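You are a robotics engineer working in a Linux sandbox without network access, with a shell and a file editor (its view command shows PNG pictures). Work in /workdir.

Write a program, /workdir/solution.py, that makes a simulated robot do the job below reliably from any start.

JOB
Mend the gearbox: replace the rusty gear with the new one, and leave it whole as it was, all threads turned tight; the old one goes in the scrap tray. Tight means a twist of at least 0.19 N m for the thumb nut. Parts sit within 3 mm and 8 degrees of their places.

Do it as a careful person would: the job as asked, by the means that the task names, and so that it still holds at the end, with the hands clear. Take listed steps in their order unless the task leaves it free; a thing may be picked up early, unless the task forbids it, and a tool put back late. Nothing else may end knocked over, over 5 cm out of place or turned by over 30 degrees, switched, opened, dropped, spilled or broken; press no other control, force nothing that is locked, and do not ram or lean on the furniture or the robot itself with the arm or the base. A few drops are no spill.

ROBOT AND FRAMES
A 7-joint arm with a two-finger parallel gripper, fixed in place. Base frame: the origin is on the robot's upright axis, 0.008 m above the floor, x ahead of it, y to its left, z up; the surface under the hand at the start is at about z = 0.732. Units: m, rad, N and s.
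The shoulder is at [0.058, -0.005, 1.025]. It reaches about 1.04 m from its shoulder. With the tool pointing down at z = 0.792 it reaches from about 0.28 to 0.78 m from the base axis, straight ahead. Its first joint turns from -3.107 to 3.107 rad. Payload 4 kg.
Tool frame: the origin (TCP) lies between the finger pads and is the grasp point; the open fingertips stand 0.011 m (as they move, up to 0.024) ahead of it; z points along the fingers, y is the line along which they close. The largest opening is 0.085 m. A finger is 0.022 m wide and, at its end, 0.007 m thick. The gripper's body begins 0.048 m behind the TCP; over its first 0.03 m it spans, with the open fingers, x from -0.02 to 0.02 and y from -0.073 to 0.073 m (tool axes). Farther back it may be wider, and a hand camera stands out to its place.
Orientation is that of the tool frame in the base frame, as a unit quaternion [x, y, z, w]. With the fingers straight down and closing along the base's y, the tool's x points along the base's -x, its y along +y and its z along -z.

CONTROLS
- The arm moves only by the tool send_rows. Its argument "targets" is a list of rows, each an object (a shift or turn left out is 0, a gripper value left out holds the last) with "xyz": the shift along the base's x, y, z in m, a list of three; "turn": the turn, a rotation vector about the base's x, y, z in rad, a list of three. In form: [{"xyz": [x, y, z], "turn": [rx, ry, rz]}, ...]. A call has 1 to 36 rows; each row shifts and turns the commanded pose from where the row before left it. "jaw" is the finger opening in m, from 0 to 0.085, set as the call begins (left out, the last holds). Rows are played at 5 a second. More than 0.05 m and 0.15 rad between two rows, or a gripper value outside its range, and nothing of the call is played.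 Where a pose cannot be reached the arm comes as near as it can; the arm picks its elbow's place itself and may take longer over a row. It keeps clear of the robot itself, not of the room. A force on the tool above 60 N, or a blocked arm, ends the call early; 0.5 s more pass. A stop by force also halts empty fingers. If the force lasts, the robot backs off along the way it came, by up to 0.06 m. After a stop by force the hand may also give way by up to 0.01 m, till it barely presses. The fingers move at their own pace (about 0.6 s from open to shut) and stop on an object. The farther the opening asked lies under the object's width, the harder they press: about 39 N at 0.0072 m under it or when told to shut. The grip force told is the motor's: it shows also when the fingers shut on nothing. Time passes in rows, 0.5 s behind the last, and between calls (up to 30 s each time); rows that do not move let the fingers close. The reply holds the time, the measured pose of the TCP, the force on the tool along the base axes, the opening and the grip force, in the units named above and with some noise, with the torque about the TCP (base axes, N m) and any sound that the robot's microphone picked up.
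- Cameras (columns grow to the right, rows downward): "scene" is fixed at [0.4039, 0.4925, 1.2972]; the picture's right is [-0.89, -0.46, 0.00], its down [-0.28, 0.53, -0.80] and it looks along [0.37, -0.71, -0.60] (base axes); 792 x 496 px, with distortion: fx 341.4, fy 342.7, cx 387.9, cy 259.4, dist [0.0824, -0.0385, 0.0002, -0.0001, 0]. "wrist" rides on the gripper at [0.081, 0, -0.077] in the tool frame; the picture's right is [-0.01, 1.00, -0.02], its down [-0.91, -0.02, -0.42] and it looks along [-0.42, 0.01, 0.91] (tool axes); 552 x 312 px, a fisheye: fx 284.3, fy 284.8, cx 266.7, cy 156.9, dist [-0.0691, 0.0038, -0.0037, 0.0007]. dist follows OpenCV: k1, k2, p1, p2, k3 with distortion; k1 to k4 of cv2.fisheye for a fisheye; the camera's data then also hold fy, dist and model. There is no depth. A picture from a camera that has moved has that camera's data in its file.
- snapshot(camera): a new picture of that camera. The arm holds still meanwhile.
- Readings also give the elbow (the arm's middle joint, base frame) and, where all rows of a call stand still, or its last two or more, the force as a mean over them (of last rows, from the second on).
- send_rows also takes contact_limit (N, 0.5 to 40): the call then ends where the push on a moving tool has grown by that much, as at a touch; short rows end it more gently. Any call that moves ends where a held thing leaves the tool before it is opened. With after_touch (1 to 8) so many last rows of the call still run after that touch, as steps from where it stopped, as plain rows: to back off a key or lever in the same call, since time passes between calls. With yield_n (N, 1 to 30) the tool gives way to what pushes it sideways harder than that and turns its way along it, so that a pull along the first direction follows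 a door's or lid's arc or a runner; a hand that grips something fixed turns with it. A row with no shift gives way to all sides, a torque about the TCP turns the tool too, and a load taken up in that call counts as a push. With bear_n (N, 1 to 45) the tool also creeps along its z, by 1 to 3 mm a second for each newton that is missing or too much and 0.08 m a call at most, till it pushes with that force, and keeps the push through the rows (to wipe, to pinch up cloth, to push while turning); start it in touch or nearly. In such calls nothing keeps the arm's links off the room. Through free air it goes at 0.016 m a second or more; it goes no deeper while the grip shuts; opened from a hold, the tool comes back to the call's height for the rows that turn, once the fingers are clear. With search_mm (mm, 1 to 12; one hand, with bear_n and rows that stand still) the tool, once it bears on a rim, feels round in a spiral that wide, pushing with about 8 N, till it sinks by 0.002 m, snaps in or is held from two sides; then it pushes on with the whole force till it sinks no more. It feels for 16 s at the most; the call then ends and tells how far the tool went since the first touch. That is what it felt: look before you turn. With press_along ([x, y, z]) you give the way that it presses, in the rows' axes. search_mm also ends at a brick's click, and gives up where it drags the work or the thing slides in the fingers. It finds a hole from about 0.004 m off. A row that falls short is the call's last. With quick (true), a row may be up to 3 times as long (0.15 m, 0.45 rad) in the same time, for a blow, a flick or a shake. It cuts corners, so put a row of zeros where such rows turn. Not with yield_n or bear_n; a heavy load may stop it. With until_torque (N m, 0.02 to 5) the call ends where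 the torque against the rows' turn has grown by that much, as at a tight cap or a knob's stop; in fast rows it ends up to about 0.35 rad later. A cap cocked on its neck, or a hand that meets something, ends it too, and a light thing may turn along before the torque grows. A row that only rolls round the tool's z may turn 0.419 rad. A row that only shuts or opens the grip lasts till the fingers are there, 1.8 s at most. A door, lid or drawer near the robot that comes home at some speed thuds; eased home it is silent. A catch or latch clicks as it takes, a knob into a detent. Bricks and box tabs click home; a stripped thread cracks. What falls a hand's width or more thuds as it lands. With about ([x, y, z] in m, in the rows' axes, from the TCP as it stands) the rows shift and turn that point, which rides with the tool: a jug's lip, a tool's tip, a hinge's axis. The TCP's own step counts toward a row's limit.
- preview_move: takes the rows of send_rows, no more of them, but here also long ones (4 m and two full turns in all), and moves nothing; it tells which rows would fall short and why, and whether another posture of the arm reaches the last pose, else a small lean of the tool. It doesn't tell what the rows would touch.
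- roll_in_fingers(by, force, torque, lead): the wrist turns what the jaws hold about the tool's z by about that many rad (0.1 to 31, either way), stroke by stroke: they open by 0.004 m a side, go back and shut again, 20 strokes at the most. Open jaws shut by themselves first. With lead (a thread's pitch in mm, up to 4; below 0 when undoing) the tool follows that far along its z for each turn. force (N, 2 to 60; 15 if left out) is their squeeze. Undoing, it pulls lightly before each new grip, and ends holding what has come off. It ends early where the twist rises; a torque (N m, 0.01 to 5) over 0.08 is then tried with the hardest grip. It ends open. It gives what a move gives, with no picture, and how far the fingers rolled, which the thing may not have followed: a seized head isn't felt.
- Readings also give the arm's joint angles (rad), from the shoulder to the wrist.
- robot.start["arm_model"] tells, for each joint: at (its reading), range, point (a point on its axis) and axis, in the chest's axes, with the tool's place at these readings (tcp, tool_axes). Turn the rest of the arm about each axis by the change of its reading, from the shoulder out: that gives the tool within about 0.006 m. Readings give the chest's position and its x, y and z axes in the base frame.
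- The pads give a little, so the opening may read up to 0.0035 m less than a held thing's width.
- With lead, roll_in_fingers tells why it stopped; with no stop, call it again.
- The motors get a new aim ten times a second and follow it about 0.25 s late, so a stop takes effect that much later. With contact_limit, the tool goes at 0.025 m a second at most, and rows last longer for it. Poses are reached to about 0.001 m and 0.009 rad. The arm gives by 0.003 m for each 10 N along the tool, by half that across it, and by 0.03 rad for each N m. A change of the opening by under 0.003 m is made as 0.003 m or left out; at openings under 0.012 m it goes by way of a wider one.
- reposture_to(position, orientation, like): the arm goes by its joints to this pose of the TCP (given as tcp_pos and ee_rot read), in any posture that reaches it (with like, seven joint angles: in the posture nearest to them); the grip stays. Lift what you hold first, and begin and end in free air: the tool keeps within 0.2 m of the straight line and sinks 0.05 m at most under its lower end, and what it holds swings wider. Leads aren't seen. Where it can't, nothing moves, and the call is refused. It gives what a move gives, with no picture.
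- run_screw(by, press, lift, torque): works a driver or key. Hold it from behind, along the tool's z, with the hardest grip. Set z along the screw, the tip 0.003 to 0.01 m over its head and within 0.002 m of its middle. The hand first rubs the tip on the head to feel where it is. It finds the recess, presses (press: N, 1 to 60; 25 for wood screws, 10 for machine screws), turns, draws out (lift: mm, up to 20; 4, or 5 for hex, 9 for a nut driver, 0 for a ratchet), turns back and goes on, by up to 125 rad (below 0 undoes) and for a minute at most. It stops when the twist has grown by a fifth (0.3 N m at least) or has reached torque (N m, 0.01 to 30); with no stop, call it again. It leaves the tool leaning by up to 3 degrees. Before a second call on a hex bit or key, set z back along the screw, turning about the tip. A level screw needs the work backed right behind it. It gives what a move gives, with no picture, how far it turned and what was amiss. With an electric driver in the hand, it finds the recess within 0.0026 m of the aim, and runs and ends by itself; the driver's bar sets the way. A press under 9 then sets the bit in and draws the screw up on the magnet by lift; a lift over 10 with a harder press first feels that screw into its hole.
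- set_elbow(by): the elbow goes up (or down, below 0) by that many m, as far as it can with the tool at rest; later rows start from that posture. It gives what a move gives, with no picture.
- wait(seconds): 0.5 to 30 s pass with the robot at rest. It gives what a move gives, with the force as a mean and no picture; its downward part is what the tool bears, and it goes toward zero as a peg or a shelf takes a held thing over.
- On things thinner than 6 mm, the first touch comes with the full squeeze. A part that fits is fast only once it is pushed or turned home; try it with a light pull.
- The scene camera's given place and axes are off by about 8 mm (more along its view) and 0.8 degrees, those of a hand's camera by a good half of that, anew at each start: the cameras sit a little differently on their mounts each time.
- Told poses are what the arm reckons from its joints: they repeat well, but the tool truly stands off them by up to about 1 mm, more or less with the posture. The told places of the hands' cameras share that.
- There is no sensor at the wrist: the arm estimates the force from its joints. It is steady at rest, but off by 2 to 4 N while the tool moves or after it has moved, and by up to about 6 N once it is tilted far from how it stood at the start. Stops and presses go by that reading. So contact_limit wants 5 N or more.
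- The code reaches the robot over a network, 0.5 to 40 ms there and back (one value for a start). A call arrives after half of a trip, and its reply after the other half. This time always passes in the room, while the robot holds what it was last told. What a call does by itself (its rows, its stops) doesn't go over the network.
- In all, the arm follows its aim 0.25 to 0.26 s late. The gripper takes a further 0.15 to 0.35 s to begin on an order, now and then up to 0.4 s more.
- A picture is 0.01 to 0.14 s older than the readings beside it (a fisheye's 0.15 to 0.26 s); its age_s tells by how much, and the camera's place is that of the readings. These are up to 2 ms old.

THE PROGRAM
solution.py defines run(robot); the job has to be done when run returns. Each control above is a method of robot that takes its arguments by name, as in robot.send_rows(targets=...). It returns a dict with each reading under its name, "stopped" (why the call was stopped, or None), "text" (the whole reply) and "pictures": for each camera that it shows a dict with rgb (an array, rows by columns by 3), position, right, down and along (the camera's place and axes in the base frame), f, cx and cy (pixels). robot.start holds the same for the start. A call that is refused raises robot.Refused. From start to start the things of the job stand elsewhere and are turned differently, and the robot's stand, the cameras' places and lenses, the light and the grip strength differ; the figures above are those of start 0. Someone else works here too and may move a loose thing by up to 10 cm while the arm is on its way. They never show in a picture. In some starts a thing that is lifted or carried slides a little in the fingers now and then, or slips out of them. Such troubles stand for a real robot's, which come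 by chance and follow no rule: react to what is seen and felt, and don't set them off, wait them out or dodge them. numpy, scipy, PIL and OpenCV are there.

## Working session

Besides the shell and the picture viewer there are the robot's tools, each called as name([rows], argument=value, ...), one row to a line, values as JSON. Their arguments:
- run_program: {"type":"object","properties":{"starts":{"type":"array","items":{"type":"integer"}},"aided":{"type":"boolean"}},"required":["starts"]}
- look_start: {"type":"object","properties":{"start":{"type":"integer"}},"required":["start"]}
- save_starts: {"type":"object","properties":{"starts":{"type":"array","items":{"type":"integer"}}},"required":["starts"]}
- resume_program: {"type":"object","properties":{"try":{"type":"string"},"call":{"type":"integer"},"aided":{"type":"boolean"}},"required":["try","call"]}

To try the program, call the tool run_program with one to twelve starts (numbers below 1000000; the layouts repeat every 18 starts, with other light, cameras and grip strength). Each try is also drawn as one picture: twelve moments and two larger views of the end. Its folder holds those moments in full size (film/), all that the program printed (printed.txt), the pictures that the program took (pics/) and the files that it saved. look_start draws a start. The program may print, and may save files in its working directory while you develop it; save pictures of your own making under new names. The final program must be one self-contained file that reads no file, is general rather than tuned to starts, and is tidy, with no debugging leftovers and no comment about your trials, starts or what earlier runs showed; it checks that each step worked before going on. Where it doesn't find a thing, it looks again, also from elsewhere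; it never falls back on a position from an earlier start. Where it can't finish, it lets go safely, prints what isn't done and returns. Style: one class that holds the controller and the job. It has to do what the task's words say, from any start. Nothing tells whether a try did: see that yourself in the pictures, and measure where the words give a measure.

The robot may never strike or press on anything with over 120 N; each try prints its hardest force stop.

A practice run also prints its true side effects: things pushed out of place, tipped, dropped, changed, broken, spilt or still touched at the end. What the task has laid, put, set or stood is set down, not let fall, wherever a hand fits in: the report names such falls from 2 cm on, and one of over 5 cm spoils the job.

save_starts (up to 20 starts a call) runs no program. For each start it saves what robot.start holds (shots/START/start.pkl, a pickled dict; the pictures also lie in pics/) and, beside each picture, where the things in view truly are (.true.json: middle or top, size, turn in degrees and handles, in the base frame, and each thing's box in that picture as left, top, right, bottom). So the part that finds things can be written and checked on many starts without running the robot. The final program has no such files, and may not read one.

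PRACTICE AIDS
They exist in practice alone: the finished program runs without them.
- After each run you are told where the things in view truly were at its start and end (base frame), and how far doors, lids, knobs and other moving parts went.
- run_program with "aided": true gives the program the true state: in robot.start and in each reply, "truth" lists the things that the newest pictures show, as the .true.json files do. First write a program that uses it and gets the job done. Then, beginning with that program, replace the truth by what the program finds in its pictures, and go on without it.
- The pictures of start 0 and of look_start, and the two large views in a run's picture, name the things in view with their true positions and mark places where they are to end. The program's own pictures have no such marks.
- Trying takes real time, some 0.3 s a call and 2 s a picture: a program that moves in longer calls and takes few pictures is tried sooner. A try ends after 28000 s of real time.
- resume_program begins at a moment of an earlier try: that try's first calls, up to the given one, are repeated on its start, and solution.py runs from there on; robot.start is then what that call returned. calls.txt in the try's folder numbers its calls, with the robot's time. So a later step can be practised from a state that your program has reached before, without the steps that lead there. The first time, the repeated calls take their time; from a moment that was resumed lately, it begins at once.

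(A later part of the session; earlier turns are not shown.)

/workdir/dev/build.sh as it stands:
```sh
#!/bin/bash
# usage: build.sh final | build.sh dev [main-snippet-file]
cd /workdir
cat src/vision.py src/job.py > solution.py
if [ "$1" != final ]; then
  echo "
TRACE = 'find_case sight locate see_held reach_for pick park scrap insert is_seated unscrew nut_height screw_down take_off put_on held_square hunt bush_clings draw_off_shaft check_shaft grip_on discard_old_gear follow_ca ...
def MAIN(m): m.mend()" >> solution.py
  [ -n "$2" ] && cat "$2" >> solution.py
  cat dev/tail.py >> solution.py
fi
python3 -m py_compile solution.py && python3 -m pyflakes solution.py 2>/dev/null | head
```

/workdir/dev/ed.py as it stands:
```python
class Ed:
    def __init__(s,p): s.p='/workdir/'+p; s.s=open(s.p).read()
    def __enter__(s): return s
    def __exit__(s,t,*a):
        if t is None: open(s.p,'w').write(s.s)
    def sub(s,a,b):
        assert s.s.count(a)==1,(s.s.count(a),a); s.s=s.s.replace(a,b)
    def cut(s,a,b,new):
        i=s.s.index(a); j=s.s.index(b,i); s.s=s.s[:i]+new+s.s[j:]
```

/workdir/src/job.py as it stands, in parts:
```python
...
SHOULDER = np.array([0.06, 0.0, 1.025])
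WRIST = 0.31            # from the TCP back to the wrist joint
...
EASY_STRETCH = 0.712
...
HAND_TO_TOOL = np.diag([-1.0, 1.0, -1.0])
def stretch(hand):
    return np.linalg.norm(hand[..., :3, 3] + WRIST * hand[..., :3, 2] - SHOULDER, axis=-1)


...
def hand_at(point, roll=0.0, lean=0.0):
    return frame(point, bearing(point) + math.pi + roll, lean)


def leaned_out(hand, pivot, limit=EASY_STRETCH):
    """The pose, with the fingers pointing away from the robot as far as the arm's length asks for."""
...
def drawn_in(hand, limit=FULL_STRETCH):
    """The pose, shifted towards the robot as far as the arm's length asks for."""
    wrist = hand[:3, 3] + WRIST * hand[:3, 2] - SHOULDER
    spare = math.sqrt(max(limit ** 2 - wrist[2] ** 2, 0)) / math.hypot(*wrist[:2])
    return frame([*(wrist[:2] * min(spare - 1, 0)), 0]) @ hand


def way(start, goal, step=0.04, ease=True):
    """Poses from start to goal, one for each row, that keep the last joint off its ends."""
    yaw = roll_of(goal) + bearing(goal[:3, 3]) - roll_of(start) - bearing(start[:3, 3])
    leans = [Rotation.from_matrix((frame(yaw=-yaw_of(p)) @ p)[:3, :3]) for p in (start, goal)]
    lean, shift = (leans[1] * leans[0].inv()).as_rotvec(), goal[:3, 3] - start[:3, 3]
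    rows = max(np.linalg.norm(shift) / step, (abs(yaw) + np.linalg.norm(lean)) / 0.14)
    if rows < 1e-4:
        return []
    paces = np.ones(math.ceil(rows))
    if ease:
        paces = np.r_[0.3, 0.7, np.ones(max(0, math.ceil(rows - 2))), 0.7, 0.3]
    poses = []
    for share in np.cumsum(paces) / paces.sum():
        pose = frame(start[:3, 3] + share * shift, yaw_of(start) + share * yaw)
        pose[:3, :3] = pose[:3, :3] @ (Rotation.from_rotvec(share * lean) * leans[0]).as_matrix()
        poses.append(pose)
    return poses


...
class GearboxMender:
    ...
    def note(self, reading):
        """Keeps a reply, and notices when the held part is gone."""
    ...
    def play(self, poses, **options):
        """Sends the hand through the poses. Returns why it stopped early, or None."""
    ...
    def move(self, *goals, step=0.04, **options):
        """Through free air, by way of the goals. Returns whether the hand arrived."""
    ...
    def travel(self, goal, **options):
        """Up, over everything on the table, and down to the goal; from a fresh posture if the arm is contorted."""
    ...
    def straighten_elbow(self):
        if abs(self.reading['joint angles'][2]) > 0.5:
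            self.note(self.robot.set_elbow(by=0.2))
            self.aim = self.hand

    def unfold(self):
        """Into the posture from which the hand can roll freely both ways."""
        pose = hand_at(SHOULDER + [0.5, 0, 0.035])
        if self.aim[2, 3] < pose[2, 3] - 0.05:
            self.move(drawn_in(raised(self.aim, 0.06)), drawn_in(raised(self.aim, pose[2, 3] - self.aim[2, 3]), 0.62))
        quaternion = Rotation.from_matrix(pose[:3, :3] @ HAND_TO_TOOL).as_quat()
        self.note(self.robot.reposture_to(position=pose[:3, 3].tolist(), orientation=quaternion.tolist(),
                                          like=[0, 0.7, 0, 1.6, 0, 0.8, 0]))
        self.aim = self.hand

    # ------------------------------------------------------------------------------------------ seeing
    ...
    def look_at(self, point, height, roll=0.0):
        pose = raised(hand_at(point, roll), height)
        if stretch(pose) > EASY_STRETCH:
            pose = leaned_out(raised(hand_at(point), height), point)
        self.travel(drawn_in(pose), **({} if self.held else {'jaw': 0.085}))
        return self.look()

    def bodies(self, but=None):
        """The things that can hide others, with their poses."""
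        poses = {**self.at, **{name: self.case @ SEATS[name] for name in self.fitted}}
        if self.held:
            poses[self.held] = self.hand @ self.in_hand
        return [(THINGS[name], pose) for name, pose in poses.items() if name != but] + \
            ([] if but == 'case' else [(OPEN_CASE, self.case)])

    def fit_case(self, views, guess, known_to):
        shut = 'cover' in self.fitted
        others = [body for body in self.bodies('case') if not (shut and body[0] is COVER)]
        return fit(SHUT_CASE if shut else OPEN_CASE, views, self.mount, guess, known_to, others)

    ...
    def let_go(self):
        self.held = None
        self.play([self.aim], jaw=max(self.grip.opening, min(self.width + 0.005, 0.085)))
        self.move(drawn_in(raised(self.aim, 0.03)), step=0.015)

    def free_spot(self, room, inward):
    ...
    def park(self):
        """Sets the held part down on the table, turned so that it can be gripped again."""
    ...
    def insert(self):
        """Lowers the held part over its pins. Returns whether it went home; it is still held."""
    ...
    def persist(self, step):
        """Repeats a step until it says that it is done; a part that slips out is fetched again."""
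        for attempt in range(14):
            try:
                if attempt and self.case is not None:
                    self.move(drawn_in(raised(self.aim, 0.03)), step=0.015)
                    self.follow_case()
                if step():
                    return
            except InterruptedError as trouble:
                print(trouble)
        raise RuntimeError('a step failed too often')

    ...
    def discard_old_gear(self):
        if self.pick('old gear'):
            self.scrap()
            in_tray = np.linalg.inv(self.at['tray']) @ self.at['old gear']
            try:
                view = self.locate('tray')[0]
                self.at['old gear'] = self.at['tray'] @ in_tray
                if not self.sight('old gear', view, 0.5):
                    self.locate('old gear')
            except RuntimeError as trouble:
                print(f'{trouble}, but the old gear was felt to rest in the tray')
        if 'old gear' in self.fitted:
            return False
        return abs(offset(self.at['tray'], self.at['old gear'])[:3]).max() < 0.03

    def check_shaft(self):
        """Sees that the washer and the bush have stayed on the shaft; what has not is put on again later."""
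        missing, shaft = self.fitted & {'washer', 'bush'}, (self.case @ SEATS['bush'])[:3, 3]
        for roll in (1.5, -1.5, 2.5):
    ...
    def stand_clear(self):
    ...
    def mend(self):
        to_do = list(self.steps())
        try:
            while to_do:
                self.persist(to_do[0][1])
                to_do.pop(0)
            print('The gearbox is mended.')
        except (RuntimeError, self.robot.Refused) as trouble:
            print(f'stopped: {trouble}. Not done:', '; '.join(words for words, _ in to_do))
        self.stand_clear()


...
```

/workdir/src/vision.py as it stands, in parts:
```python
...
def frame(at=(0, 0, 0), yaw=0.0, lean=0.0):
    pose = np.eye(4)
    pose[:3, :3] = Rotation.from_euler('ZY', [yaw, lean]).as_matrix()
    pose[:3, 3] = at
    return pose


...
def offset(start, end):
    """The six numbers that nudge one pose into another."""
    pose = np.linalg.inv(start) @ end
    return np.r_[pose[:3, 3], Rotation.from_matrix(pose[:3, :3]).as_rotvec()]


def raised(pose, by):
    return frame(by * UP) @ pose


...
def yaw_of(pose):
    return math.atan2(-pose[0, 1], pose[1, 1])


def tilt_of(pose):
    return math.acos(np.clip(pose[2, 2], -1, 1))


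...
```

View /workdir/runs/051_start200/film.png

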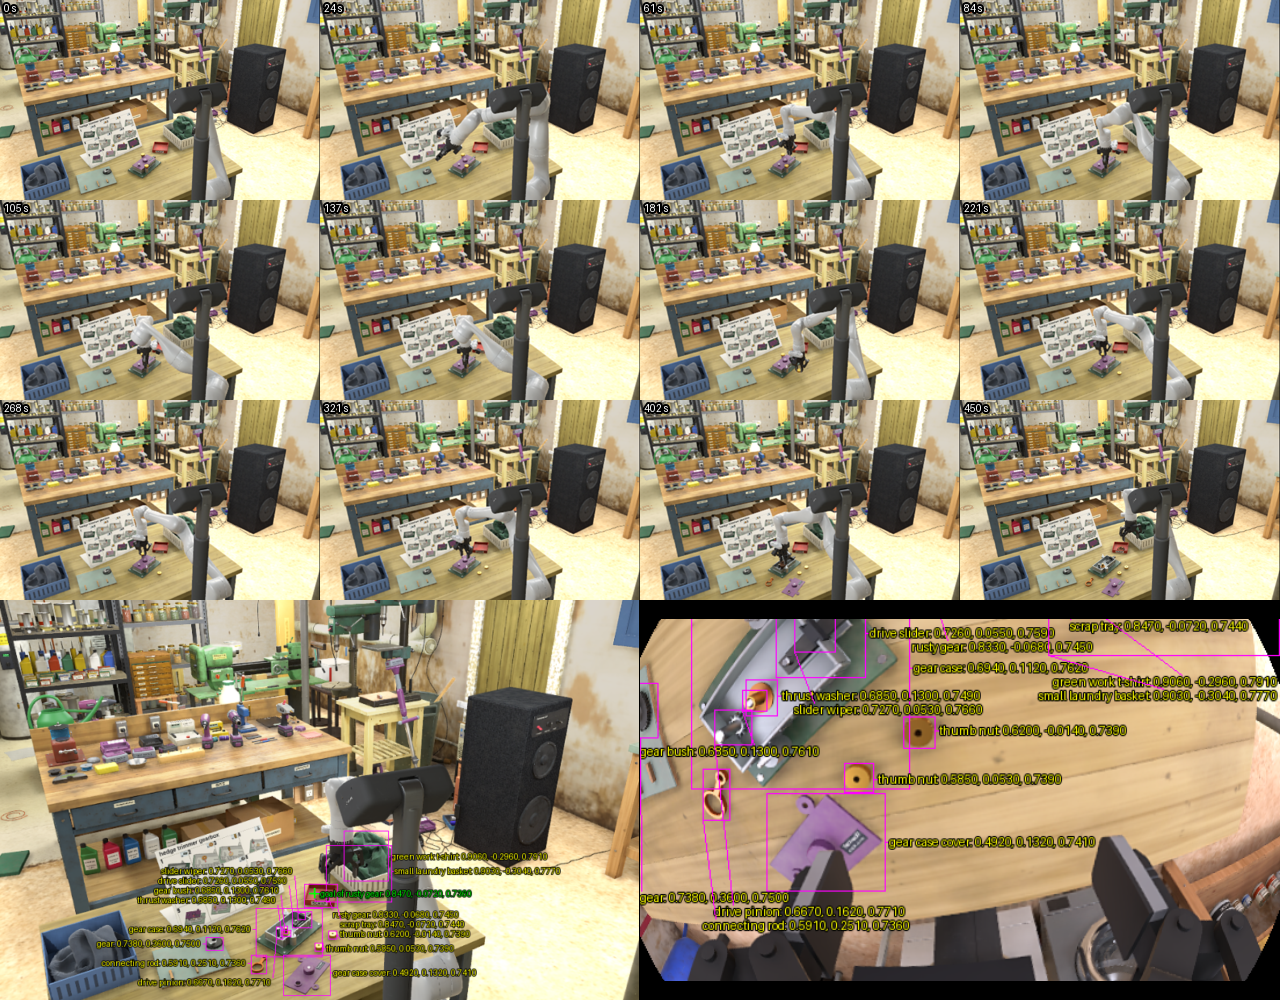

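```bash
cd /workdir; cp solution.py dev/final_051.py; cp src/job.py dev/job_051.py; cp src/vision.py dev/vision_051.py; cat > dev/m11.py <<'E'
def MAIN(m):
    print('joints', m.reading['joint angles'], 'elbow', m.reading['elbow'], 'stretch', stretch(m.hand), 'tilt', tilt_of(m.hand))
    m.table = 0.731
    tray = np.array([0.847, -0.072, 0.731])
    pose = leaned_out(raised(hand_at(tray), 0.15), tray)
    print('way', [round(float(stretch(p)), 3) for p in way(drawn_in(raised(m.aim, m.table + 0.102 - m.aim[2, 3])), pose, 0.045)])
    m.look_at(tray, 0.15)
    print('joints', m.reading['joint angles'], 'elbow', m.reading['elbow'], 'stretch', stretch(m.hand))
    for k in range(4):
        try:
            m.unfold(); print('unfolded', m.reading['joint angles']); break
        except m.robot.Refused as e:
            print('refused', e, m.reading['joint angles'], m.reading['elbow'], m.reading['tcp_pos'])
E
dev/build.sh dev dev/m11.py; for r in 049_start137 050_start155 047_start114 049_start138; do grep -B1 '>unfold' runs/$r/log.txt | grep send | cut -c1-210 | sed 's/  */ /g'; done
```

```text
[146 428] send 29 {'jaw': 0.038} p [720.6, 324.0, 877.8] aimerr [-18.5, -9.7, 70.8] f [0.7, 1.3, -0.3] tz -0.1 w 0.0376 j3,7 0.164 -0.728 out of reach, approached as far as the arm can: row 8 (row 8: joint 4
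[148 434] send 29 {'jaw': 0.038} p [720.8, 323.0, 877.5] aimerr [-19.0, -9.3, 70.3] f [-0.7, -1.0, -1.4] tz -0.1 w 0.0376 j3,7 0.302 -0.731 out of reach, approached as far as the arm can: row 8 (row 8: joint
[104 361] send 36 {'jaw': 0.036000000000000004} p [712.6, 172.8, 872.9] aimerr [3.2, 11.8, 39.4] f [1.2, 0.8, -0.8] tz 0.18 w 0.0363 j3,7 -0.668 0.588 out of reach, approached as far as the arm can: row 13 (
```

resume_program(try="051_start200", call=144)

```text
start 200: the program ran to its end; ended at 445 s after 4 calls; force stops 0; side effects: none; picture: runs/052_start200/film.png
truly, at the start (base frame, m): gear case middle [0.694, 0.112, 0.762], turned -61.0 degrees; gear middle [0.738, 0.36, 0.75], turned 97.0 degrees; drive pinion middle [0.667, 0.162, 0.771], turned -61.0 degrees; drive slider middle [0.726, 0.055, 0.759], turned -61.0 degrees; gear case cover middle [0.692, 0.116, 0.783], turned -61.0 degrees; thumb nut middle [0.631, 0.123, 0.785], turned -61.0 degrees; thumb nut middle [0.757, 0.101, 0.785], turned -61.0 degrees; scrap tray top [0.847, -0.072, 0.736], turned -121.0 degrees; scrap tray middle [0.847, -0.072, 0.744], turned -121.0 degrees
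truly, at the end (base frame, m): gear case middle [0.694, 0.112, 0.762], turned -61.0 degrees; thrust washer middle [0.685, 0.13, 0.749], turned -62.0 degrees; gear bush middle [0.685, 0.13, 0.761], turned -62.0 degrees; gear middle [0.738, 0.36, 0.75], turned 97.0 degrees; drive pinion middle [0.667, 0.162, 0.771], turned -61.0 degrees; drive slider middle [0.726, 0.055, 0.759], turned -61.0 degrees; connecting rod middle [0.591, 0.251, 0.736], turned -46.0 degrees; slider wiper middle [0.727, 0.053, 0.766], turned -61.0 degrees; gear case cover middle [0.492, 0.132, 0.741], turned -54.0 degrees; thumb nut middle [0.585, 0.053, 0.739], turned 148.0 degrees; thumb nut middle [0.62, -0.014, 0.739], turned 140.0 degrees; rusty gear middle [0.833, -0.068, 0.745], turned -75.0 degrees; scrap tray top [0.847, -0.072, 0.736], turned -121.0 degrees; scrap tray middle [0.847, -0.072, 0.744], turned -121.0 degrees
joints [-0.131, 1.251, -0.169, 0.499, 0.178, 1.183, 1.862] elbow [0.455, -0.0581, 1.1581] stretch 0.7122929849071145 tilt 0.2141746195209307
way [0.718, 0.721, 0.726, 0.73, 0.734, 0.737, 0.739, 0.74, 0.74, 0.74, 0.738, 0.736, 0.732, 0.728, 0.724, 0.718, 0.713, 0.709, 0.707]
joints [0.169, 1.429, 1.983, 0.593, -1.908, 1.705, 0.305] elbow [0.474, 0.0558, 1.0789] stretch 0.7064307047004026
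unfolded [-0.003, 0.461, 0.0, 1.213, -0.002, 1.466, 0.002]
sim 444.8 real 14 calls 4
```

```bash
cd /workdir/dev; python3 - <<'E'
from ed import Ed
with Ed('src/job.py') as e:
    e.sub('''that keep the last joint off its ends."""''', '''that keep the last joint off its ends and the elbow bent."""''')
    e.sub('''    rows = max(np.linalg.norm(shift) / step, (abs(yaw) + np.linalg.norm(lean)) / 0.14)
''', '''    swing = WRIST * (np.linalg.norm(lean) + abs(yaw) * max(tilt_of(start), tilt_of(goal)))
    rows = max((np.linalg.norm(shift) + (swing if ease else 0)) / step, (abs(yaw) + np.linalg.norm(lean)) / 0.14)
''')
    e.sub('''        poses.append(pose)
    return poses
''', '''        poses.append(drawn_in(pose, max(stretch(start), stretch(goal), EASY_STRETCH)))
    return poses
''')
    e.sub('''    rows = max((np.linalg.norm(shift) + (swing if ease else 0)) / step, (abs(yaw) + np.linalg.norm(lean)) / 0.14)
''', '''    rows = max(np.linalg.norm(shift) / step + swing / 0.04, (abs(yaw) + np.linalg.norm(lean)) / 0.14)
''')
    e.sub('''        """Into the posture from which the hand can roll freely both ways."""
        pose = hand_at(SHOULDER + [0.5, 0, 0.035])
        if self.aim[2, 3] < pose[2, 3] - 0.05:
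            self.move(drawn_in(raised(self.aim, 0.06)), drawn_in(raised(self.aim, pose[2, 3] - self.aim[2, 3]), 0.62))
        quaternion = Rotation.from_matrix(pose[:3, :3] @ HAND_TO_TOOL).as_quat()
        self.note(self.robot.reposture_to(position=pose[:3, 3].tolist(), orientation=quaternion.tolist(),
                                          like=[0, 0.7, 0, 1.6, 0, 0.8, 0]))
        self.aim = self.hand
''', '''        """Into the posture from which the hand can roll freely both ways, if the arm finds a way there."""
        rise = SHOULDER[2] + 0.035 - self.aim[2, 3]
        if rise > 0.05:
            self.move(drawn_in(raised(self.aim, 0.06)), drawn_in(raised(self.aim, rise), 0.62))
        for distance in (0.5, 0.45, 0.55, 0.4):
            pose = hand_at(SHOULDER + [distance, 0, 0.035])
            quaternion = Rotation.from_matrix(pose[:3, :3] @ HAND_TO_TOOL).as_quat()
            try:
                self.note(self.robot.reposture_to(position=pose[:3, 3].tolist(), orientation=quaternion.tolist(),
                                                  like=[0, 0.7, 0, 1.6, 0, 0.8, 0]))
                self.aim = self.hand
                return
            except self.robot.Refused:
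                self.straighten_elbow()
                self.move(pose)
''')
    e.sub('''            except InterruptedError as trouble:
                print(trouble)
        raise RuntimeError('a step''', '''            except (InterruptedError, self.robot.Refused) as trouble:
                print(trouble)
                self.aim = self.hand
        raise RuntimeError('a step''')
    e.sub('''        try:
            if self.held:
                self.park()
        except (InterruptedError, RuntimeError) as trouble:
            print(trouble)
        self.held = None
        self.play([self.aim], jaw=min(self.width + 0.006, 0.085))
        self.travel(drawn_in(frame([*self.aim[:2, 3], self.table + 0.22], yaw_of(self.aim)), 0.62))
''', '''        self.held = None
        self.play([self.aim], jaw=min(self.width + 0.006, 0.085))
        self.travel(drawn_in(frame([*self.aim[:2, 3], self.table + 0.22], yaw_of(self.aim)), 0.62))
''')
    e.sub('''        except (RuntimeError, self.robot.Refused) as trouble:
            print(f'stopped: {trouble}. Not done:', '; '.join(words for words, _ in to_do))
        self.stand_clear()
''', '''        except RuntimeError as trouble:
            print(f'stopped: {trouble}. Not done:', '; '.join(words for words, _ in to_do))
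        for finish in (self.park, self.stand_clear) if self.held else (self.stand_clear,):
            try:
                finish()
            except (InterruptedError, RuntimeError, self.robot.Refused) as trouble:
                print(trouble)
                self.aim = self.hand
''')
E
cd ..; awk 'length>120' src/*.py; dev/build.sh final; python3 - <<'E'
import sys; sys.path.insert(0,'dev')
import numpy as np, solution as S, final_051 as O
r=np.random.default_rng(0); worst=0; wt=0; over=0; endp=0; same=0;n0=0; ratio=[]
def rp(tilted):
    b=r.uniform(-.6,1); d=r.uniform(.35,.85)
    p=S.hand_at(np.array([.06+d*np.cos(b),d*np.sin(b),r.uniform(.76,1.06)]),r.uniform(-2.8,2.8),r.uniform(-.45,1.25)*tilted)
    return S.drawn_in(p)
for k in range(2500):
    t=r.choice([0,.3,1]); a,b=rp(t),rp(t)
    w=[a]+S.way(a,b,.045)
    for p,q in zip(w,w[1:]):
        o=S.offset(p,q); worst=max(worst,np.linalg.norm(o[:3])); wt=max(wt,np.linalg.norm(o[3:]))
    over=max(over,max(S.stretch(p) for p in w)); endp=max(endp,abs(w[-1]-b).max())
    ow=O.way(a,b,.045)
    if t==0: n0+=1; same+=len(ow)==len(w)-1 and np.allclose(ow,w[1:],atol=1e-6)
print('longest row',worst,'turn',wt,'stretch',over,'end error',endp,'upright unchanged',same,n0)
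E
dev/build.sh dev
```

```text
longest row 0.04498217159998373 turn 0.13999915829066942 stretch 0.7310000000000003 end error 1.7763568394002505e-15 upright unchanged 813 813
```

run_program(starts=[200,164,173,174,168,157,158,159,160,161,167,169], aided=true)

```text
start 200: the program ran to its end; ended at 965 s after 330 calls; force stops 0; side effects: none; picture: runs/053_start200/film.png
truly, at the start (base frame, m): gear case middle [0.694, 0.112, 0.762], turned -61.0 degrees; gear middle [0.738, 0.36, 0.75], turned 97.0 degrees; drive pinion middle [0.667, 0.162, 0.771], turned -61.0 degrees; drive slider middle [0.726, 0.055, 0.759], turned -61.0 degrees; gear case cover middle [0.692, 0.116, 0.783], turned -61.0 degrees; thumb nut middle [0.631, 0.123, 0.785], turned -61.0 degrees; thumb nut middle [0.757, 0.101, 0.785], turned -61.0 degrees; scrap tray top [0.847, -0.072, 0.736], turned -121.0 degrees; scrap tray middle [0.847, -0.072, 0.744], turned -121.0 degrees
truly, at the end (base frame, m): gear case middle [0.694, 0.112, 0.762], turned -61.0 degrees; drive pinion middle [0.667, 0.161, 0.771], turned -61.0 degrees; drive slider middle [0.726, 0.055, 0.759], turned -62.0 degrees; slider wiper middle [0.727, 0.053, 0.766], turned -62.0 degrees; gear case cover middle [0.693, 0.117, 0.783], turned -61.0 degrees; thumb nut middle [0.631, 0.123, 0.785], turned 32.0 degrees; thumb nut middle [0.757, 0.101, 0.785], turned 125.0 degrees; rusty gear middle [0.835, -0.07, 0.745], turned -75.0 degrees; scrap tray top [0.847, -0.072, 0.736], turned -121.0 degrees; scrap tray middle [0.847, -0.072, 0.744], turned -121.0 degrees; gearbox leaflet middle [0.974, 0.269, 0.865], turned -75.0 degrees; gear board middle [0.703, 0.44, 0.74], turned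 -89.0 degrees
The gearbox is mended.
sim 964.8 real 2156 calls 330

start 164: the program ran to its end; ended at 505 s after 183 calls; force stops 0; side effects: none; picture: runs/053_start164/film.png
truly, at the start (base frame, m): gear case middle [0.694, 0.112, 0.762], turned -61.0 degrees; gear middle [0.738, 0.36, 0.75], turned 97.0 degrees; drive pinion middle [0.667, 0.162, 0.771], turned -61.0 degrees; drive slider middle [0.726, 0.055, 0.759], turned -61.0 degrees; gear case cover middle [0.692, 0.116, 0.783], turned -61.0 degrees; thumb nut middle [0.631, 0.123, 0.785], turned -61.0 degrees; thumb nut middle [0.757, 0.101, 0.785], turned -61.0 degrees; scrap tray top [0.847, -0.072, 0.736], turned -121.0 degrees; scrap tray middle [0.847, -0.072, 0.744], turned -121.0 degrees
truly, at the end (base frame, m): gear case middle [0.694, 0.112, 0.762], turned -61.0 degrees; thrust washer middle [0.684, 0.13, 0.749], turned -60.0 degrees; gear bush middle [0.483, -0.044, 0.738], turned 12.0 degrees; gear middle [0.738, 0.36, 0.75], turned 97.0 degrees; drive pinion middle [0.667, 0.161, 0.771], turned -61.0 degrees; drive slider middle [0.725, 0.055, 0.759], turned -60.0 degrees; connecting rod middle [0.6, 0.251, 0.736], turned -47.0 degrees; slider wiper middle [0.726, 0.053, 0.766], turned -60.0 degrees; gear case cover middle [0.609, -0.068, 0.741], turned -78.0 degrees; thumb nut middle [0.59, 0.041, 0.739], turned 144.0 degrees; thumb nut middle [0.555, 0.106, 0.739], turned 155.0 degrees; rusty gear middle [0.482, -0.033, 0.75], turned -68.0 degrees; scrap tray top [0.847, -0.072, 0.736], turned -121.0 degrees; scrap tray middle [0.847, -0.072, 0.744], turned -121.0 degrees
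truly, parts that move: brown shipping carton back wall turns from 90 (shut) to 0 (open) degrees: 178 at the start, 178 to 178 on the way, 178 at the end; brown shipping carton back top flap turns from 90 (shut) to 0 (open) degrees: 0 at the start, 0 to 0 on the way, 0 at the end; brown shipping carton left wall turns from 90 (shut) to 0 (open) degrees: 2 at the start, 2 to 2 on the way, 2 at the end; brown shipping carton left bottom flap turns from 90 (shut) to 0 (open) degrees: 0 at the start, 0 to 0 on the way, 0 at the end; brown shipping carton left top flap turns from 90 (shut) to 0 (open) degrees: 0 at the start, 0 to 0 on the way, 0 at the end
the old gear slipped out of the fingers
stopped: the old gear could not be set into the tray. Not done: put the rusty gear in the scrap tray; check the washer and the bush; have the washer on; have the bush on; have the new gear on; have the rod on; have the cover on; have the first nut on; have the second nut on
there is no free place for the old gear
sim 505.3 real 1155 calls 183

start 173: the program ran to its end; ended at 1022 s after 362 calls; force stops 0; side effects: none; picture: runs/053_start173/film.png
truly, at the start (base frame, m): gear case middle [0.679, 0.107, 0.769], turned -104.0 degrees; gear middle [0.739, 0.332, 0.757], turned 54.0 degrees; drive pinion middle [0.693, 0.162, 0.778], turned -104.0 degrees; drive slider middle [0.664, 0.044, 0.766], turned -104.0 degrees; gear case cover middle [0.68, 0.112, 0.79], turned -104.0 degrees; thumb nut middle [0.64, 0.158, 0.792], turned -104.0 degrees; thumb nut middle [0.718, 0.057, 0.792], turned -104.0 degrees; scrap tray top [0.68, -0.14, 0.743], turned -86.0 degrees
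truly, at the end (base frame, m): gear case middle [0.679, 0.107, 0.769], turned -104.0 degrees; drive pinion middle [0.692, 0.163, 0.778], turned -104.0 degrees; drive slider middle [0.664, 0.045, 0.766], turned -104.0 degrees; slider wiper middle [0.663, 0.043, 0.773], turned -104.0 degrees; gear case cover middle [0.68, 0.113, 0.79], turned -104.0 degrees; thumb nut middle [0.64, 0.158, 0.792], turned 86.0 degrees; thumb nut middle [0.718, 0.057, 0.792], turned 83.0 degrees; rusty gear middle [0.681, -0.139, 0.752], turned -131.0 degrees; scrap tray top [0.68, -0.14, 0.743], turned -86.0 degrees; scrap tray middle [0.68, -0.14, 0.751], turned -86.0 degrees; gearbox leaflet middle [0.932, 0.109, 0.871], turned -97.0 degrees; gear board middle [0.726, 0.426, 0.747], turned -96.0 degrees
the rod slipped out of the fingers
the new gear slipped out of the fingers
The gearbox is mended.
sim 1021.6 real 2222 calls 362

start 174: the program ran to its end; ended at 578 s after 206 calls; force stops 0; side effects: none; picture: runs/053_start174/film.png
truly, at the start (base frame, m): gear case middle [0.669, 0.258, 0.763], turned -144.0 degrees; gear middle [0.703, 0.494, 0.75], turned -126.0 degrees; drive pinion middle [0.715, 0.292, 0.772], turned -144.0 degrees; drive slider middle [0.616, 0.22, 0.759], turned -144.0 degrees; slider wiper middle [0.614, 0.219, 0.766], turned -144.0 degrees; gear case cover middle [0.673, 0.261, 0.784], turned -144.0 degrees; thumb nut middle [0.672, 0.322, 0.786], turned -144.0 degrees; thumb nut middle [0.666, 0.194, 0.786], turned -144.0 degrees; scrap tray top [0.762, -0.015, 0.736], turned -41.0 degrees
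truly, at the end (base frame, m): gear case middle [0.669, 0.258, 0.763], turned -144.0 degrees; thrust washer middle [0.685, 0.27, 0.75], turned -144.0 degrees; gear bush middle [0.554, 0.016, 0.742], turned -165.0 degrees; gear middle [0.703, 0.494, 0.75], turned -126.0 degrees; drive pinion middle [0.715, 0.292, 0.772], turned -143.0 degrees; drive slider middle [0.616, 0.22, 0.759], turned -144.0 degrees; connecting rod middle [0.491, 0.164, 0.736], turned -146.0 degrees; slider wiper middle [0.614, 0.219, 0.766], turned -144.0 degrees; gear case cover middle [0.478, 0.327, 0.742], turned -129.0 degrees; thumb nut middle [0.589, 0.357, 0.74], turned 74.0 degrees; thumb nut middle [0.683, 0.113, 0.74], turned -37.0 degrees; rusty gear middle [0.554, 0.015, 0.752], turned -165.0 degrees; scrap tray top [0.762, -0.015, 0.736], turned -41.0 degrees; scrap tray middle [0.762, -0.015, 0.745], turned -41.0 degrees
stopped: the old gear could not be set into the tray. Not done: put the rusty gear in the scrap tray; check the washer and the bush; have the washer on; have the bush on; have the new gear on; have the rod on; have the cover on; have the first nut on; have the second nut on
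there is no free place for the old gear
sim 577.5 real 1397 calls 206

start 168: the program ran to its end; ended at 1183 s after 427 calls; force stops 0; side effects: none; picture: runs/053_start168/film.png
truly, at the start (base frame, m): gear case middle [0.666, 0.039, 0.777], turned -85.0 degrees; gear middle [0.727, 0.242, 0.764], turned 175.0 degrees; drive pinion middle [0.66, 0.096, 0.786], turned -85.0 degrees; drive slider middle [0.672, -0.025, 0.773], turned -85.0 degrees; slider wiper middle [0.672, -0.027, 0.781], turned -85.0 degrees; gear case cover middle [0.665, 0.044, 0.798], turned -85.0 degrees; thumb nut middle [0.612, 0.075, 0.8], turned -85.0 degrees; thumb nut middle [0.719, 0.004, 0.8], turned -85.0 degrees; scrap tray top [0.722, -0.194, 0.75], turned -89.0 degrees; scrap tray middle [0.722, -0.194, 0.759], turned -89.0 degrees
truly, at the end (base frame, m): gear case middle [0.666, 0.039, 0.777], turned -85.0 degrees; drive pinion middle [0.66, 0.096, 0.786], turned -86.0 degrees; drive slider middle [0.672, -0.024, 0.773], turned -85.0 degrees; slider wiper middle [0.672, -0.027, 0.781], turned -85.0 degrees; gear case cover middle [0.666, 0.045, 0.798], turned -85.0 degrees; thumb nut middle [0.612, 0.075, 0.8], turned -123.0 degrees; thumb nut middle [0.719, 0.004, 0.8], turned 108.0 degrees; rusty gear middle [0.723, -0.194, 0.759], turned -104.0 degrees; scrap tray top [0.722, -0.194, 0.75], turned -89.0 degrees; scrap tray middle [0.722, -0.194, 0.759], turned -89.0 degrees; gearbox leaflet middle [1.002, 0.066, 0.879], turned -88.0 degrees; gear board middle [0.739, 0.322, 0.755], turned -92.0 degrees
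the first nut slipped out of the fingers
the first nut slipped out of the fingers
The gearbox is mended.
sim 1182.5 real 2379 calls 427

start 157: the program ran to its end; ended at 978 s after 354 calls; force stops 0; side effects: none; picture: runs/053_start157/film.png
truly, at the start (base frame, m): gear case middle [0.575, 0.135, 0.776], turned -132.0 degrees; gear middle [0.73, 0.437, 0.763], turned 157.0 degrees; drive pinion middle [0.613, 0.177, 0.785], turned -132.0 degrees; drive slider middle [0.532, 0.086, 0.772], turned -132.0 degrees; slider wiper middle [0.531, 0.085, 0.78], turned -132.0 degrees; gear case cover middle [0.579, 0.139, 0.797], turned -132.0 degrees; thumb nut middle [0.565, 0.198, 0.799], turned -132.0 degrees; thumb nut middle [0.586, 0.072, 0.799], turned -132.0 degrees; scrap tray top [0.707, -0.13, 0.749], turned -103.0 degrees; gear board middle [0.726, 0.42, 0.754], turned -103.0 degrees
truly, at the end (base frame, m): gear case middle [0.575, 0.135, 0.776], turned -132.0 degrees; drive pinion middle [0.613, 0.177, 0.785], turned -132.0 degrees; drive slider middle [0.532, 0.087, 0.772], turned -131.0 degrees; slider wiper middle [0.531, 0.085, 0.78], turned -131.0 degrees; gear case cover middle [0.579, 0.139, 0.797], turned -132.0 degrees; thumb nut middle [0.564, 0.198, 0.799], turned 54.0 degrees; thumb nut middle [0.586, 0.072, 0.799], turned 54.0 degrees; rusty gear middle [0.709, -0.13, 0.758], turned -166.0 degrees; scrap tray top [0.707, -0.13, 0.749], turned -103.0 degrees; scrap tray middle [0.707, -0.13, 0.758], turned -103.0 degrees; gearbox leaflet middle [0.958, 0.076, 0.878], turned -110.0 degrees; gear board middle [0.726, 0.42, 0.754], turned -103.0 degrees
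The gearbox is mended.
sim 978.5 real 2151 calls 354

start 158: the program ran to its end; ended at 2087 s after 724 calls; force stops 0; side effects: none; picture: runs/053_start158/film.png
truly, at the start (base frame, m): gear case middle [0.54, 0.076, 0.771], turned -155.0 degrees; gear middle [0.696, 0.326, 0.759], turned 111.0 degrees; drive pinion middle [0.592, 0.1, 0.78], turned -155.0 degrees; drive slider middle [0.481, 0.048, 0.768], turned -155.0 degrees; slider wiper middle [0.479, 0.048, 0.775], turned -155.0 degrees; gear case cover middle [0.545, 0.078, 0.792], turned -155.0 degrees; thumb nut middle [0.556, 0.138, 0.794], turned -155.0 degrees; thumb nut middle [0.525, 0.014, 0.794], turned -155.0 degrees; scrap tray top [0.689, -0.134, 0.745], turned -93.0 degrees; gear board middle [0.618, 0.388, 0.749], turned -91.0 degrees
truly, at the end (base frame, m): gear case middle [0.54, 0.076, 0.771], turned -155.0 degrees; drive pinion middle [0.592, 0.099, 0.78], turned -155.0 degrees; drive slider middle [0.482, 0.048, 0.768], turned -156.0 degrees; slider wiper middle [0.48, 0.048, 0.775], turned -155.0 degrees; gear case cover middle [0.545, 0.078, 0.792], turned -155.0 degrees; thumb nut middle [0.556, 0.138, 0.794], turned 22.0 degrees; thumb nut middle [0.525, 0.014, 0.794], turned 28.0 degrees; rusty gear middle [0.69, -0.135, 0.754], turned -175.0 degrees; scrap tray top [0.689, -0.134, 0.745], turned -93.0 degrees; scrap tray middle [0.689, -0.134, 0.753], turned -93.0 degrees; gearbox leaflet middle [0.879, 0.127, 0.874], turned -83.0 degrees; gear board middle [0.618, 0.388, 0.749], turned -91.0 degrees
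truly, parts that move: brown shipping carton back bottom flap turns from 90 (shut) to 0 (open) degrees: 0 at the start, 0 to 0 on the way, 0 at the end; brown shipping carton left wall turns from 90 (shut) to 0 (open) degrees: 2 at the start, 2 to 2 on the way, 2 at the end; brown shipping carton back wall turns from 90 (shut) to 0 (open) degrees: 178 at the start, 178 to 178 on the way, 178 at the end; brown shipping carton right bottom flap turns from 90 (shut) to 0 (open) degrees: -0 at the start, -0 to -0 on the way, -0 at the end
The gearbox is mended.
sim 2087.4 real 3434 calls 724

start 159: the program ran to its end; ended at 970 s after 334 calls; force stops 0; side effects: none; picture: runs/053_start159/film.png
truly, at the start (base frame, m): gear case middle [0.626, 0.031, 0.766], turned -107.0 degrees; gear middle [0.812, 0.276, 0.754], turned 117.0 degrees; drive pinion middle [0.643, 0.085, 0.775], turned -107.0 degrees; drive slider middle [0.608, -0.032, 0.763], turned -107.0 degrees; slider wiper middle [0.607, -0.034, 0.77], turned -107.0 degrees; gear case cover middle [0.628, 0.035, 0.787], turned -107.0 degrees; thumb nut middle [0.59, 0.083, 0.789], turned -107.0 degrees; thumb nut middle [0.663, -0.022, 0.789], turned -107.0 degrees; scrap tray top [0.731, -0.246, 0.74], turned -95.0 degrees
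truly, at the end (base frame, m): gear case middle [0.626, 0.031, 0.766], turned -107.0 degrees; drive pinion middle [0.642, 0.085, 0.775], turned -106.0 degrees; drive slider middle [0.608, -0.031, 0.763], turned -107.0 degrees; slider wiper middle [0.607, -0.033, 0.77], turned -107.0 degrees; gear case cover middle [0.628, 0.036, 0.787], turned -107.0 degrees; thumb nut middle [0.589, 0.083, 0.789], turned 82.0 degrees; thumb nut middle [0.663, -0.022, 0.789], turned 82.0 degrees; rusty gear middle [0.732, -0.246, 0.749], turned -132.0 degrees; scrap tray top [0.731, -0.246, 0.74], turned -95.0 degrees; scrap tray middle [0.731, -0.246, 0.748], turned -95.0 degrees; gear board middle [0.786, 0.289, 0.744], turned -112.0 degrees; gearbox leaflet middle [1.023, 0.087, 0.868], turned -90.0 degrees
The gearbox is mended.
sim 970.3 real 2178 calls 334

start 160: the program ran to its end; ended at 992 s after 343 calls; force stops 0; side effects: none; picture: runs/053_start160/film.png
truly, at the start (base frame, m): gear case middle [0.686, 0.184, 0.767], turned -100.0 degrees; gear middle [0.706, 0.469, 0.75], turned -147.0 degrees; drive pinion middle [0.695, 0.24, 0.776], turned -100.0 degrees; drive slider middle [0.674, 0.12, 0.763], turned -100.0 degrees; slider wiper middle [0.674, 0.118, 0.77], turned -100.0 degrees; gear case cover middle [0.686, 0.189, 0.788], turned -100.0 degrees; thumb nut middle [0.643, 0.232, 0.79], turned -100.0 degrees; thumb nut middle [0.728, 0.136, 0.79], turned -100.0 degrees; scrap tray top [0.668, -0.094, 0.74], turned -57.0 degrees; scrap tray middle [0.668, -0.094, 0.749], turned -57.0 degrees
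truly, at the end (base frame, m): gear case middle [0.686, 0.184, 0.767], turned -100.0 degrees; drive pinion middle [0.695, 0.24, 0.776], turned -100.0 degrees; drive slider middle [0.674, 0.12, 0.763], turned -100.0 degrees; slider wiper middle [0.674, 0.118, 0.77], turned -100.0 degrees; gear case cover middle [0.687, 0.189, 0.788], turned -100.0 degrees; thumb nut middle [0.643, 0.232, 0.79], turned 94.0 degrees; thumb nut middle [0.728, 0.136, 0.79], turned 78.0 degrees; rusty gear middle [0.668, -0.094, 0.749], turned -130.0 degrees; scrap tray top [0.668, -0.094, 0.74], turned -57.0 degrees; scrap tray middle [0.668, -0.094, 0.749], turned -57.0 degrees; gearbox leaflet middle [0.912, 0.261, 0.869], turned -82.0 degrees; gear board middle [0.594, 0.452, 0.745], turned -68.0 degrees
The gearbox is mended.
sim 991.9 real 2198 calls 343

start 161: the program ran to its end; ended at 997 s after 339 calls; force stops 0; side effects: none; picture: runs/053_start161/film.png
truly, at the start (base frame, m): gear case middle [0.69, 0.044, 0.779], turned -48.0 degrees; gear middle [0.755, 0.297, 0.766], turned 152.0 degrees; drive pinion middle [0.651, 0.085, 0.788], turned -48.0 degrees; drive slider middle [0.734, -0.004, 0.775], turned -48.0 degrees; gear case cover middle [0.686, 0.047, 0.8], turned -48.0 degrees; thumb nut middle [0.626, 0.039, 0.802], turned -48.0 degrees; thumb nut middle [0.754, 0.048, 0.802], turned -48.0 degrees
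truly, at the end (base frame, m): gear case middle [0.689, 0.043, 0.779], turned -48.0 degrees; drive pinion middle [0.651, 0.086, 0.788], turned -39.0 degrees; drive slider middle [0.733, -0.005, 0.775], turned -47.0 degrees; slider wiper middle [0.735, -0.006, 0.783], turned -47.0 degrees; gear case cover middle [0.687, 0.047, 0.8], turned -48.0 degrees; thumb nut middle [0.626, 0.039, 0.802], turned -29.0 degrees; thumb nut middle [0.753, 0.048, 0.802], turned 142.0 degrees; rusty gear middle [0.739, -0.189, 0.761], turned -63.0 degrees; scrap tray top [0.741, -0.189, 0.752], turned -115.0 degrees; scrap tray middle [0.741, -0.189, 0.761], turned -115.0 degrees; gearbox leaflet middle [0.996, 0.171, 0.881], turned -94.0 degrees; gear board middle [0.761, 0.379, 0.757], turned -91.0 degrees
The gearbox is mended.
sim 997.4 real 2384 calls 339

start 167: the program ran to its end; ended at 971 s after 331 calls; force stops 0; side effects: none; picture: runs/053_start167/film.png
truly, at the start (base frame, m): gear case middle [0.629, 0.26, 0.772], turned -50.0 degrees; gear middle [0.685, 0.55, 0.76], turned -46.0 degrees; drive pinion middle [0.593, 0.304, 0.781], turned -50.0 degrees; drive slider middle [0.671, 0.211, 0.769], turned -50.0 degrees; gear case cover middle [0.626, 0.264, 0.793], turned -50.0 degrees; thumb nut middle [0.565, 0.259, 0.795], turned -50.0 degrees; thumb nut middle [0.693, 0.262, 0.795], turned -50.0 degrees; scrap tray top [0.724, -0.007, 0.746], turned -91.0 degrees; scrap tray middle [0.724, -0.007, 0.754], turned -91.0 degrees
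truly, at the end (base frame, m): gear case middle [0.629, 0.261, 0.772], turned -50.0 degrees; drive pinion middle [0.593, 0.304, 0.781], turned -50.0 degrees; drive slider middle [0.671, 0.211, 0.769], turned -50.0 degrees; slider wiper middle [0.672, 0.21, 0.776], turned -50.0 degrees; gear case cover middle [0.626, 0.264, 0.793], turned -50.0 degrees; thumb nut middle [0.565, 0.259, 0.795], turned 137.0 degrees; thumb nut middle [0.693, 0.262, 0.795], turned 139.0 degrees; rusty gear middle [0.723, -0.007, 0.755], turned -75.0 degrees; scrap tray top [0.724, -0.007, 0.746], turned -91.0 degrees; scrap tray middle [0.724, -0.007, 0.754], turned -91.0 degrees; gearbox leaflet middle [0.944, 0.332, 0.875], turned -91.0 degrees; gear board middle [0.672, 0.541, 0.75], turned -75.0 degrees
The gearbox is mended.
sim 970.7 real 2205 calls 331

start 169: the program ran to its end; ended at 1025 s after 353 calls; force stops 0; side effects: none; picture: runs/053_start169/film.png
truly, at the start (base frame, m): gear case middle [0.61, -0.047, 0.777], turned -88.0 degrees; gear middle [0.79, 0.196, 0.755], turned 145.0 degrees; drive pinion middle [0.609, 0.009, 0.786], turned -88.0 degrees; drive slider middle [0.612, -0.112, 0.773], turned -88.0 degrees; gear case cover middle [0.61, -0.042, 0.798], turned -88.0 degrees; thumb nut middle [0.559, -0.009, 0.8], turned -88.0 degrees; thumb nut middle [0.662, -0.086, 0.8], turned -88.0 degrees; scrap tray top [0.686, -0.253, 0.75], turned -125.0 degrees; scrap tray middle [0.686, -0.253, 0.759], turned -125.0 degrees
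truly, at the end (base frame, m): gear case middle [0.61, -0.048, 0.777], turned -88.0 degrees; drive pinion middle [0.609, 0.009, 0.786], turned -82.0 degrees; drive slider middle [0.612, -0.112, 0.773], turned -88.0 degrees; slider wiper middle [0.612, -0.114, 0.781], turned -88.0 degrees; gear case cover middle [0.61, -0.043, 0.798], turned -88.0 degrees; thumb nut middle [0.559, -0.009, 0.8], turned 7.0 degrees; thumb nut middle [0.661, -0.086, 0.8], turned 97.0 degrees; rusty gear middle [0.686, -0.253, 0.759], turned -106.0 degrees; scrap tray top [0.686, -0.253, 0.75], turned -125.0 degrees; scrap tray middle [0.686, -0.253, 0.759], turned -125.0 degrees; gearbox leaflet middle [0.926, 0.015, 0.879], turned -97.0 degrees; gear board middle [0.656, 0.298, 0.755], turned -128.0 degrees
The gearbox is mended.
sim 1025.2 real 2355 calls 353
```

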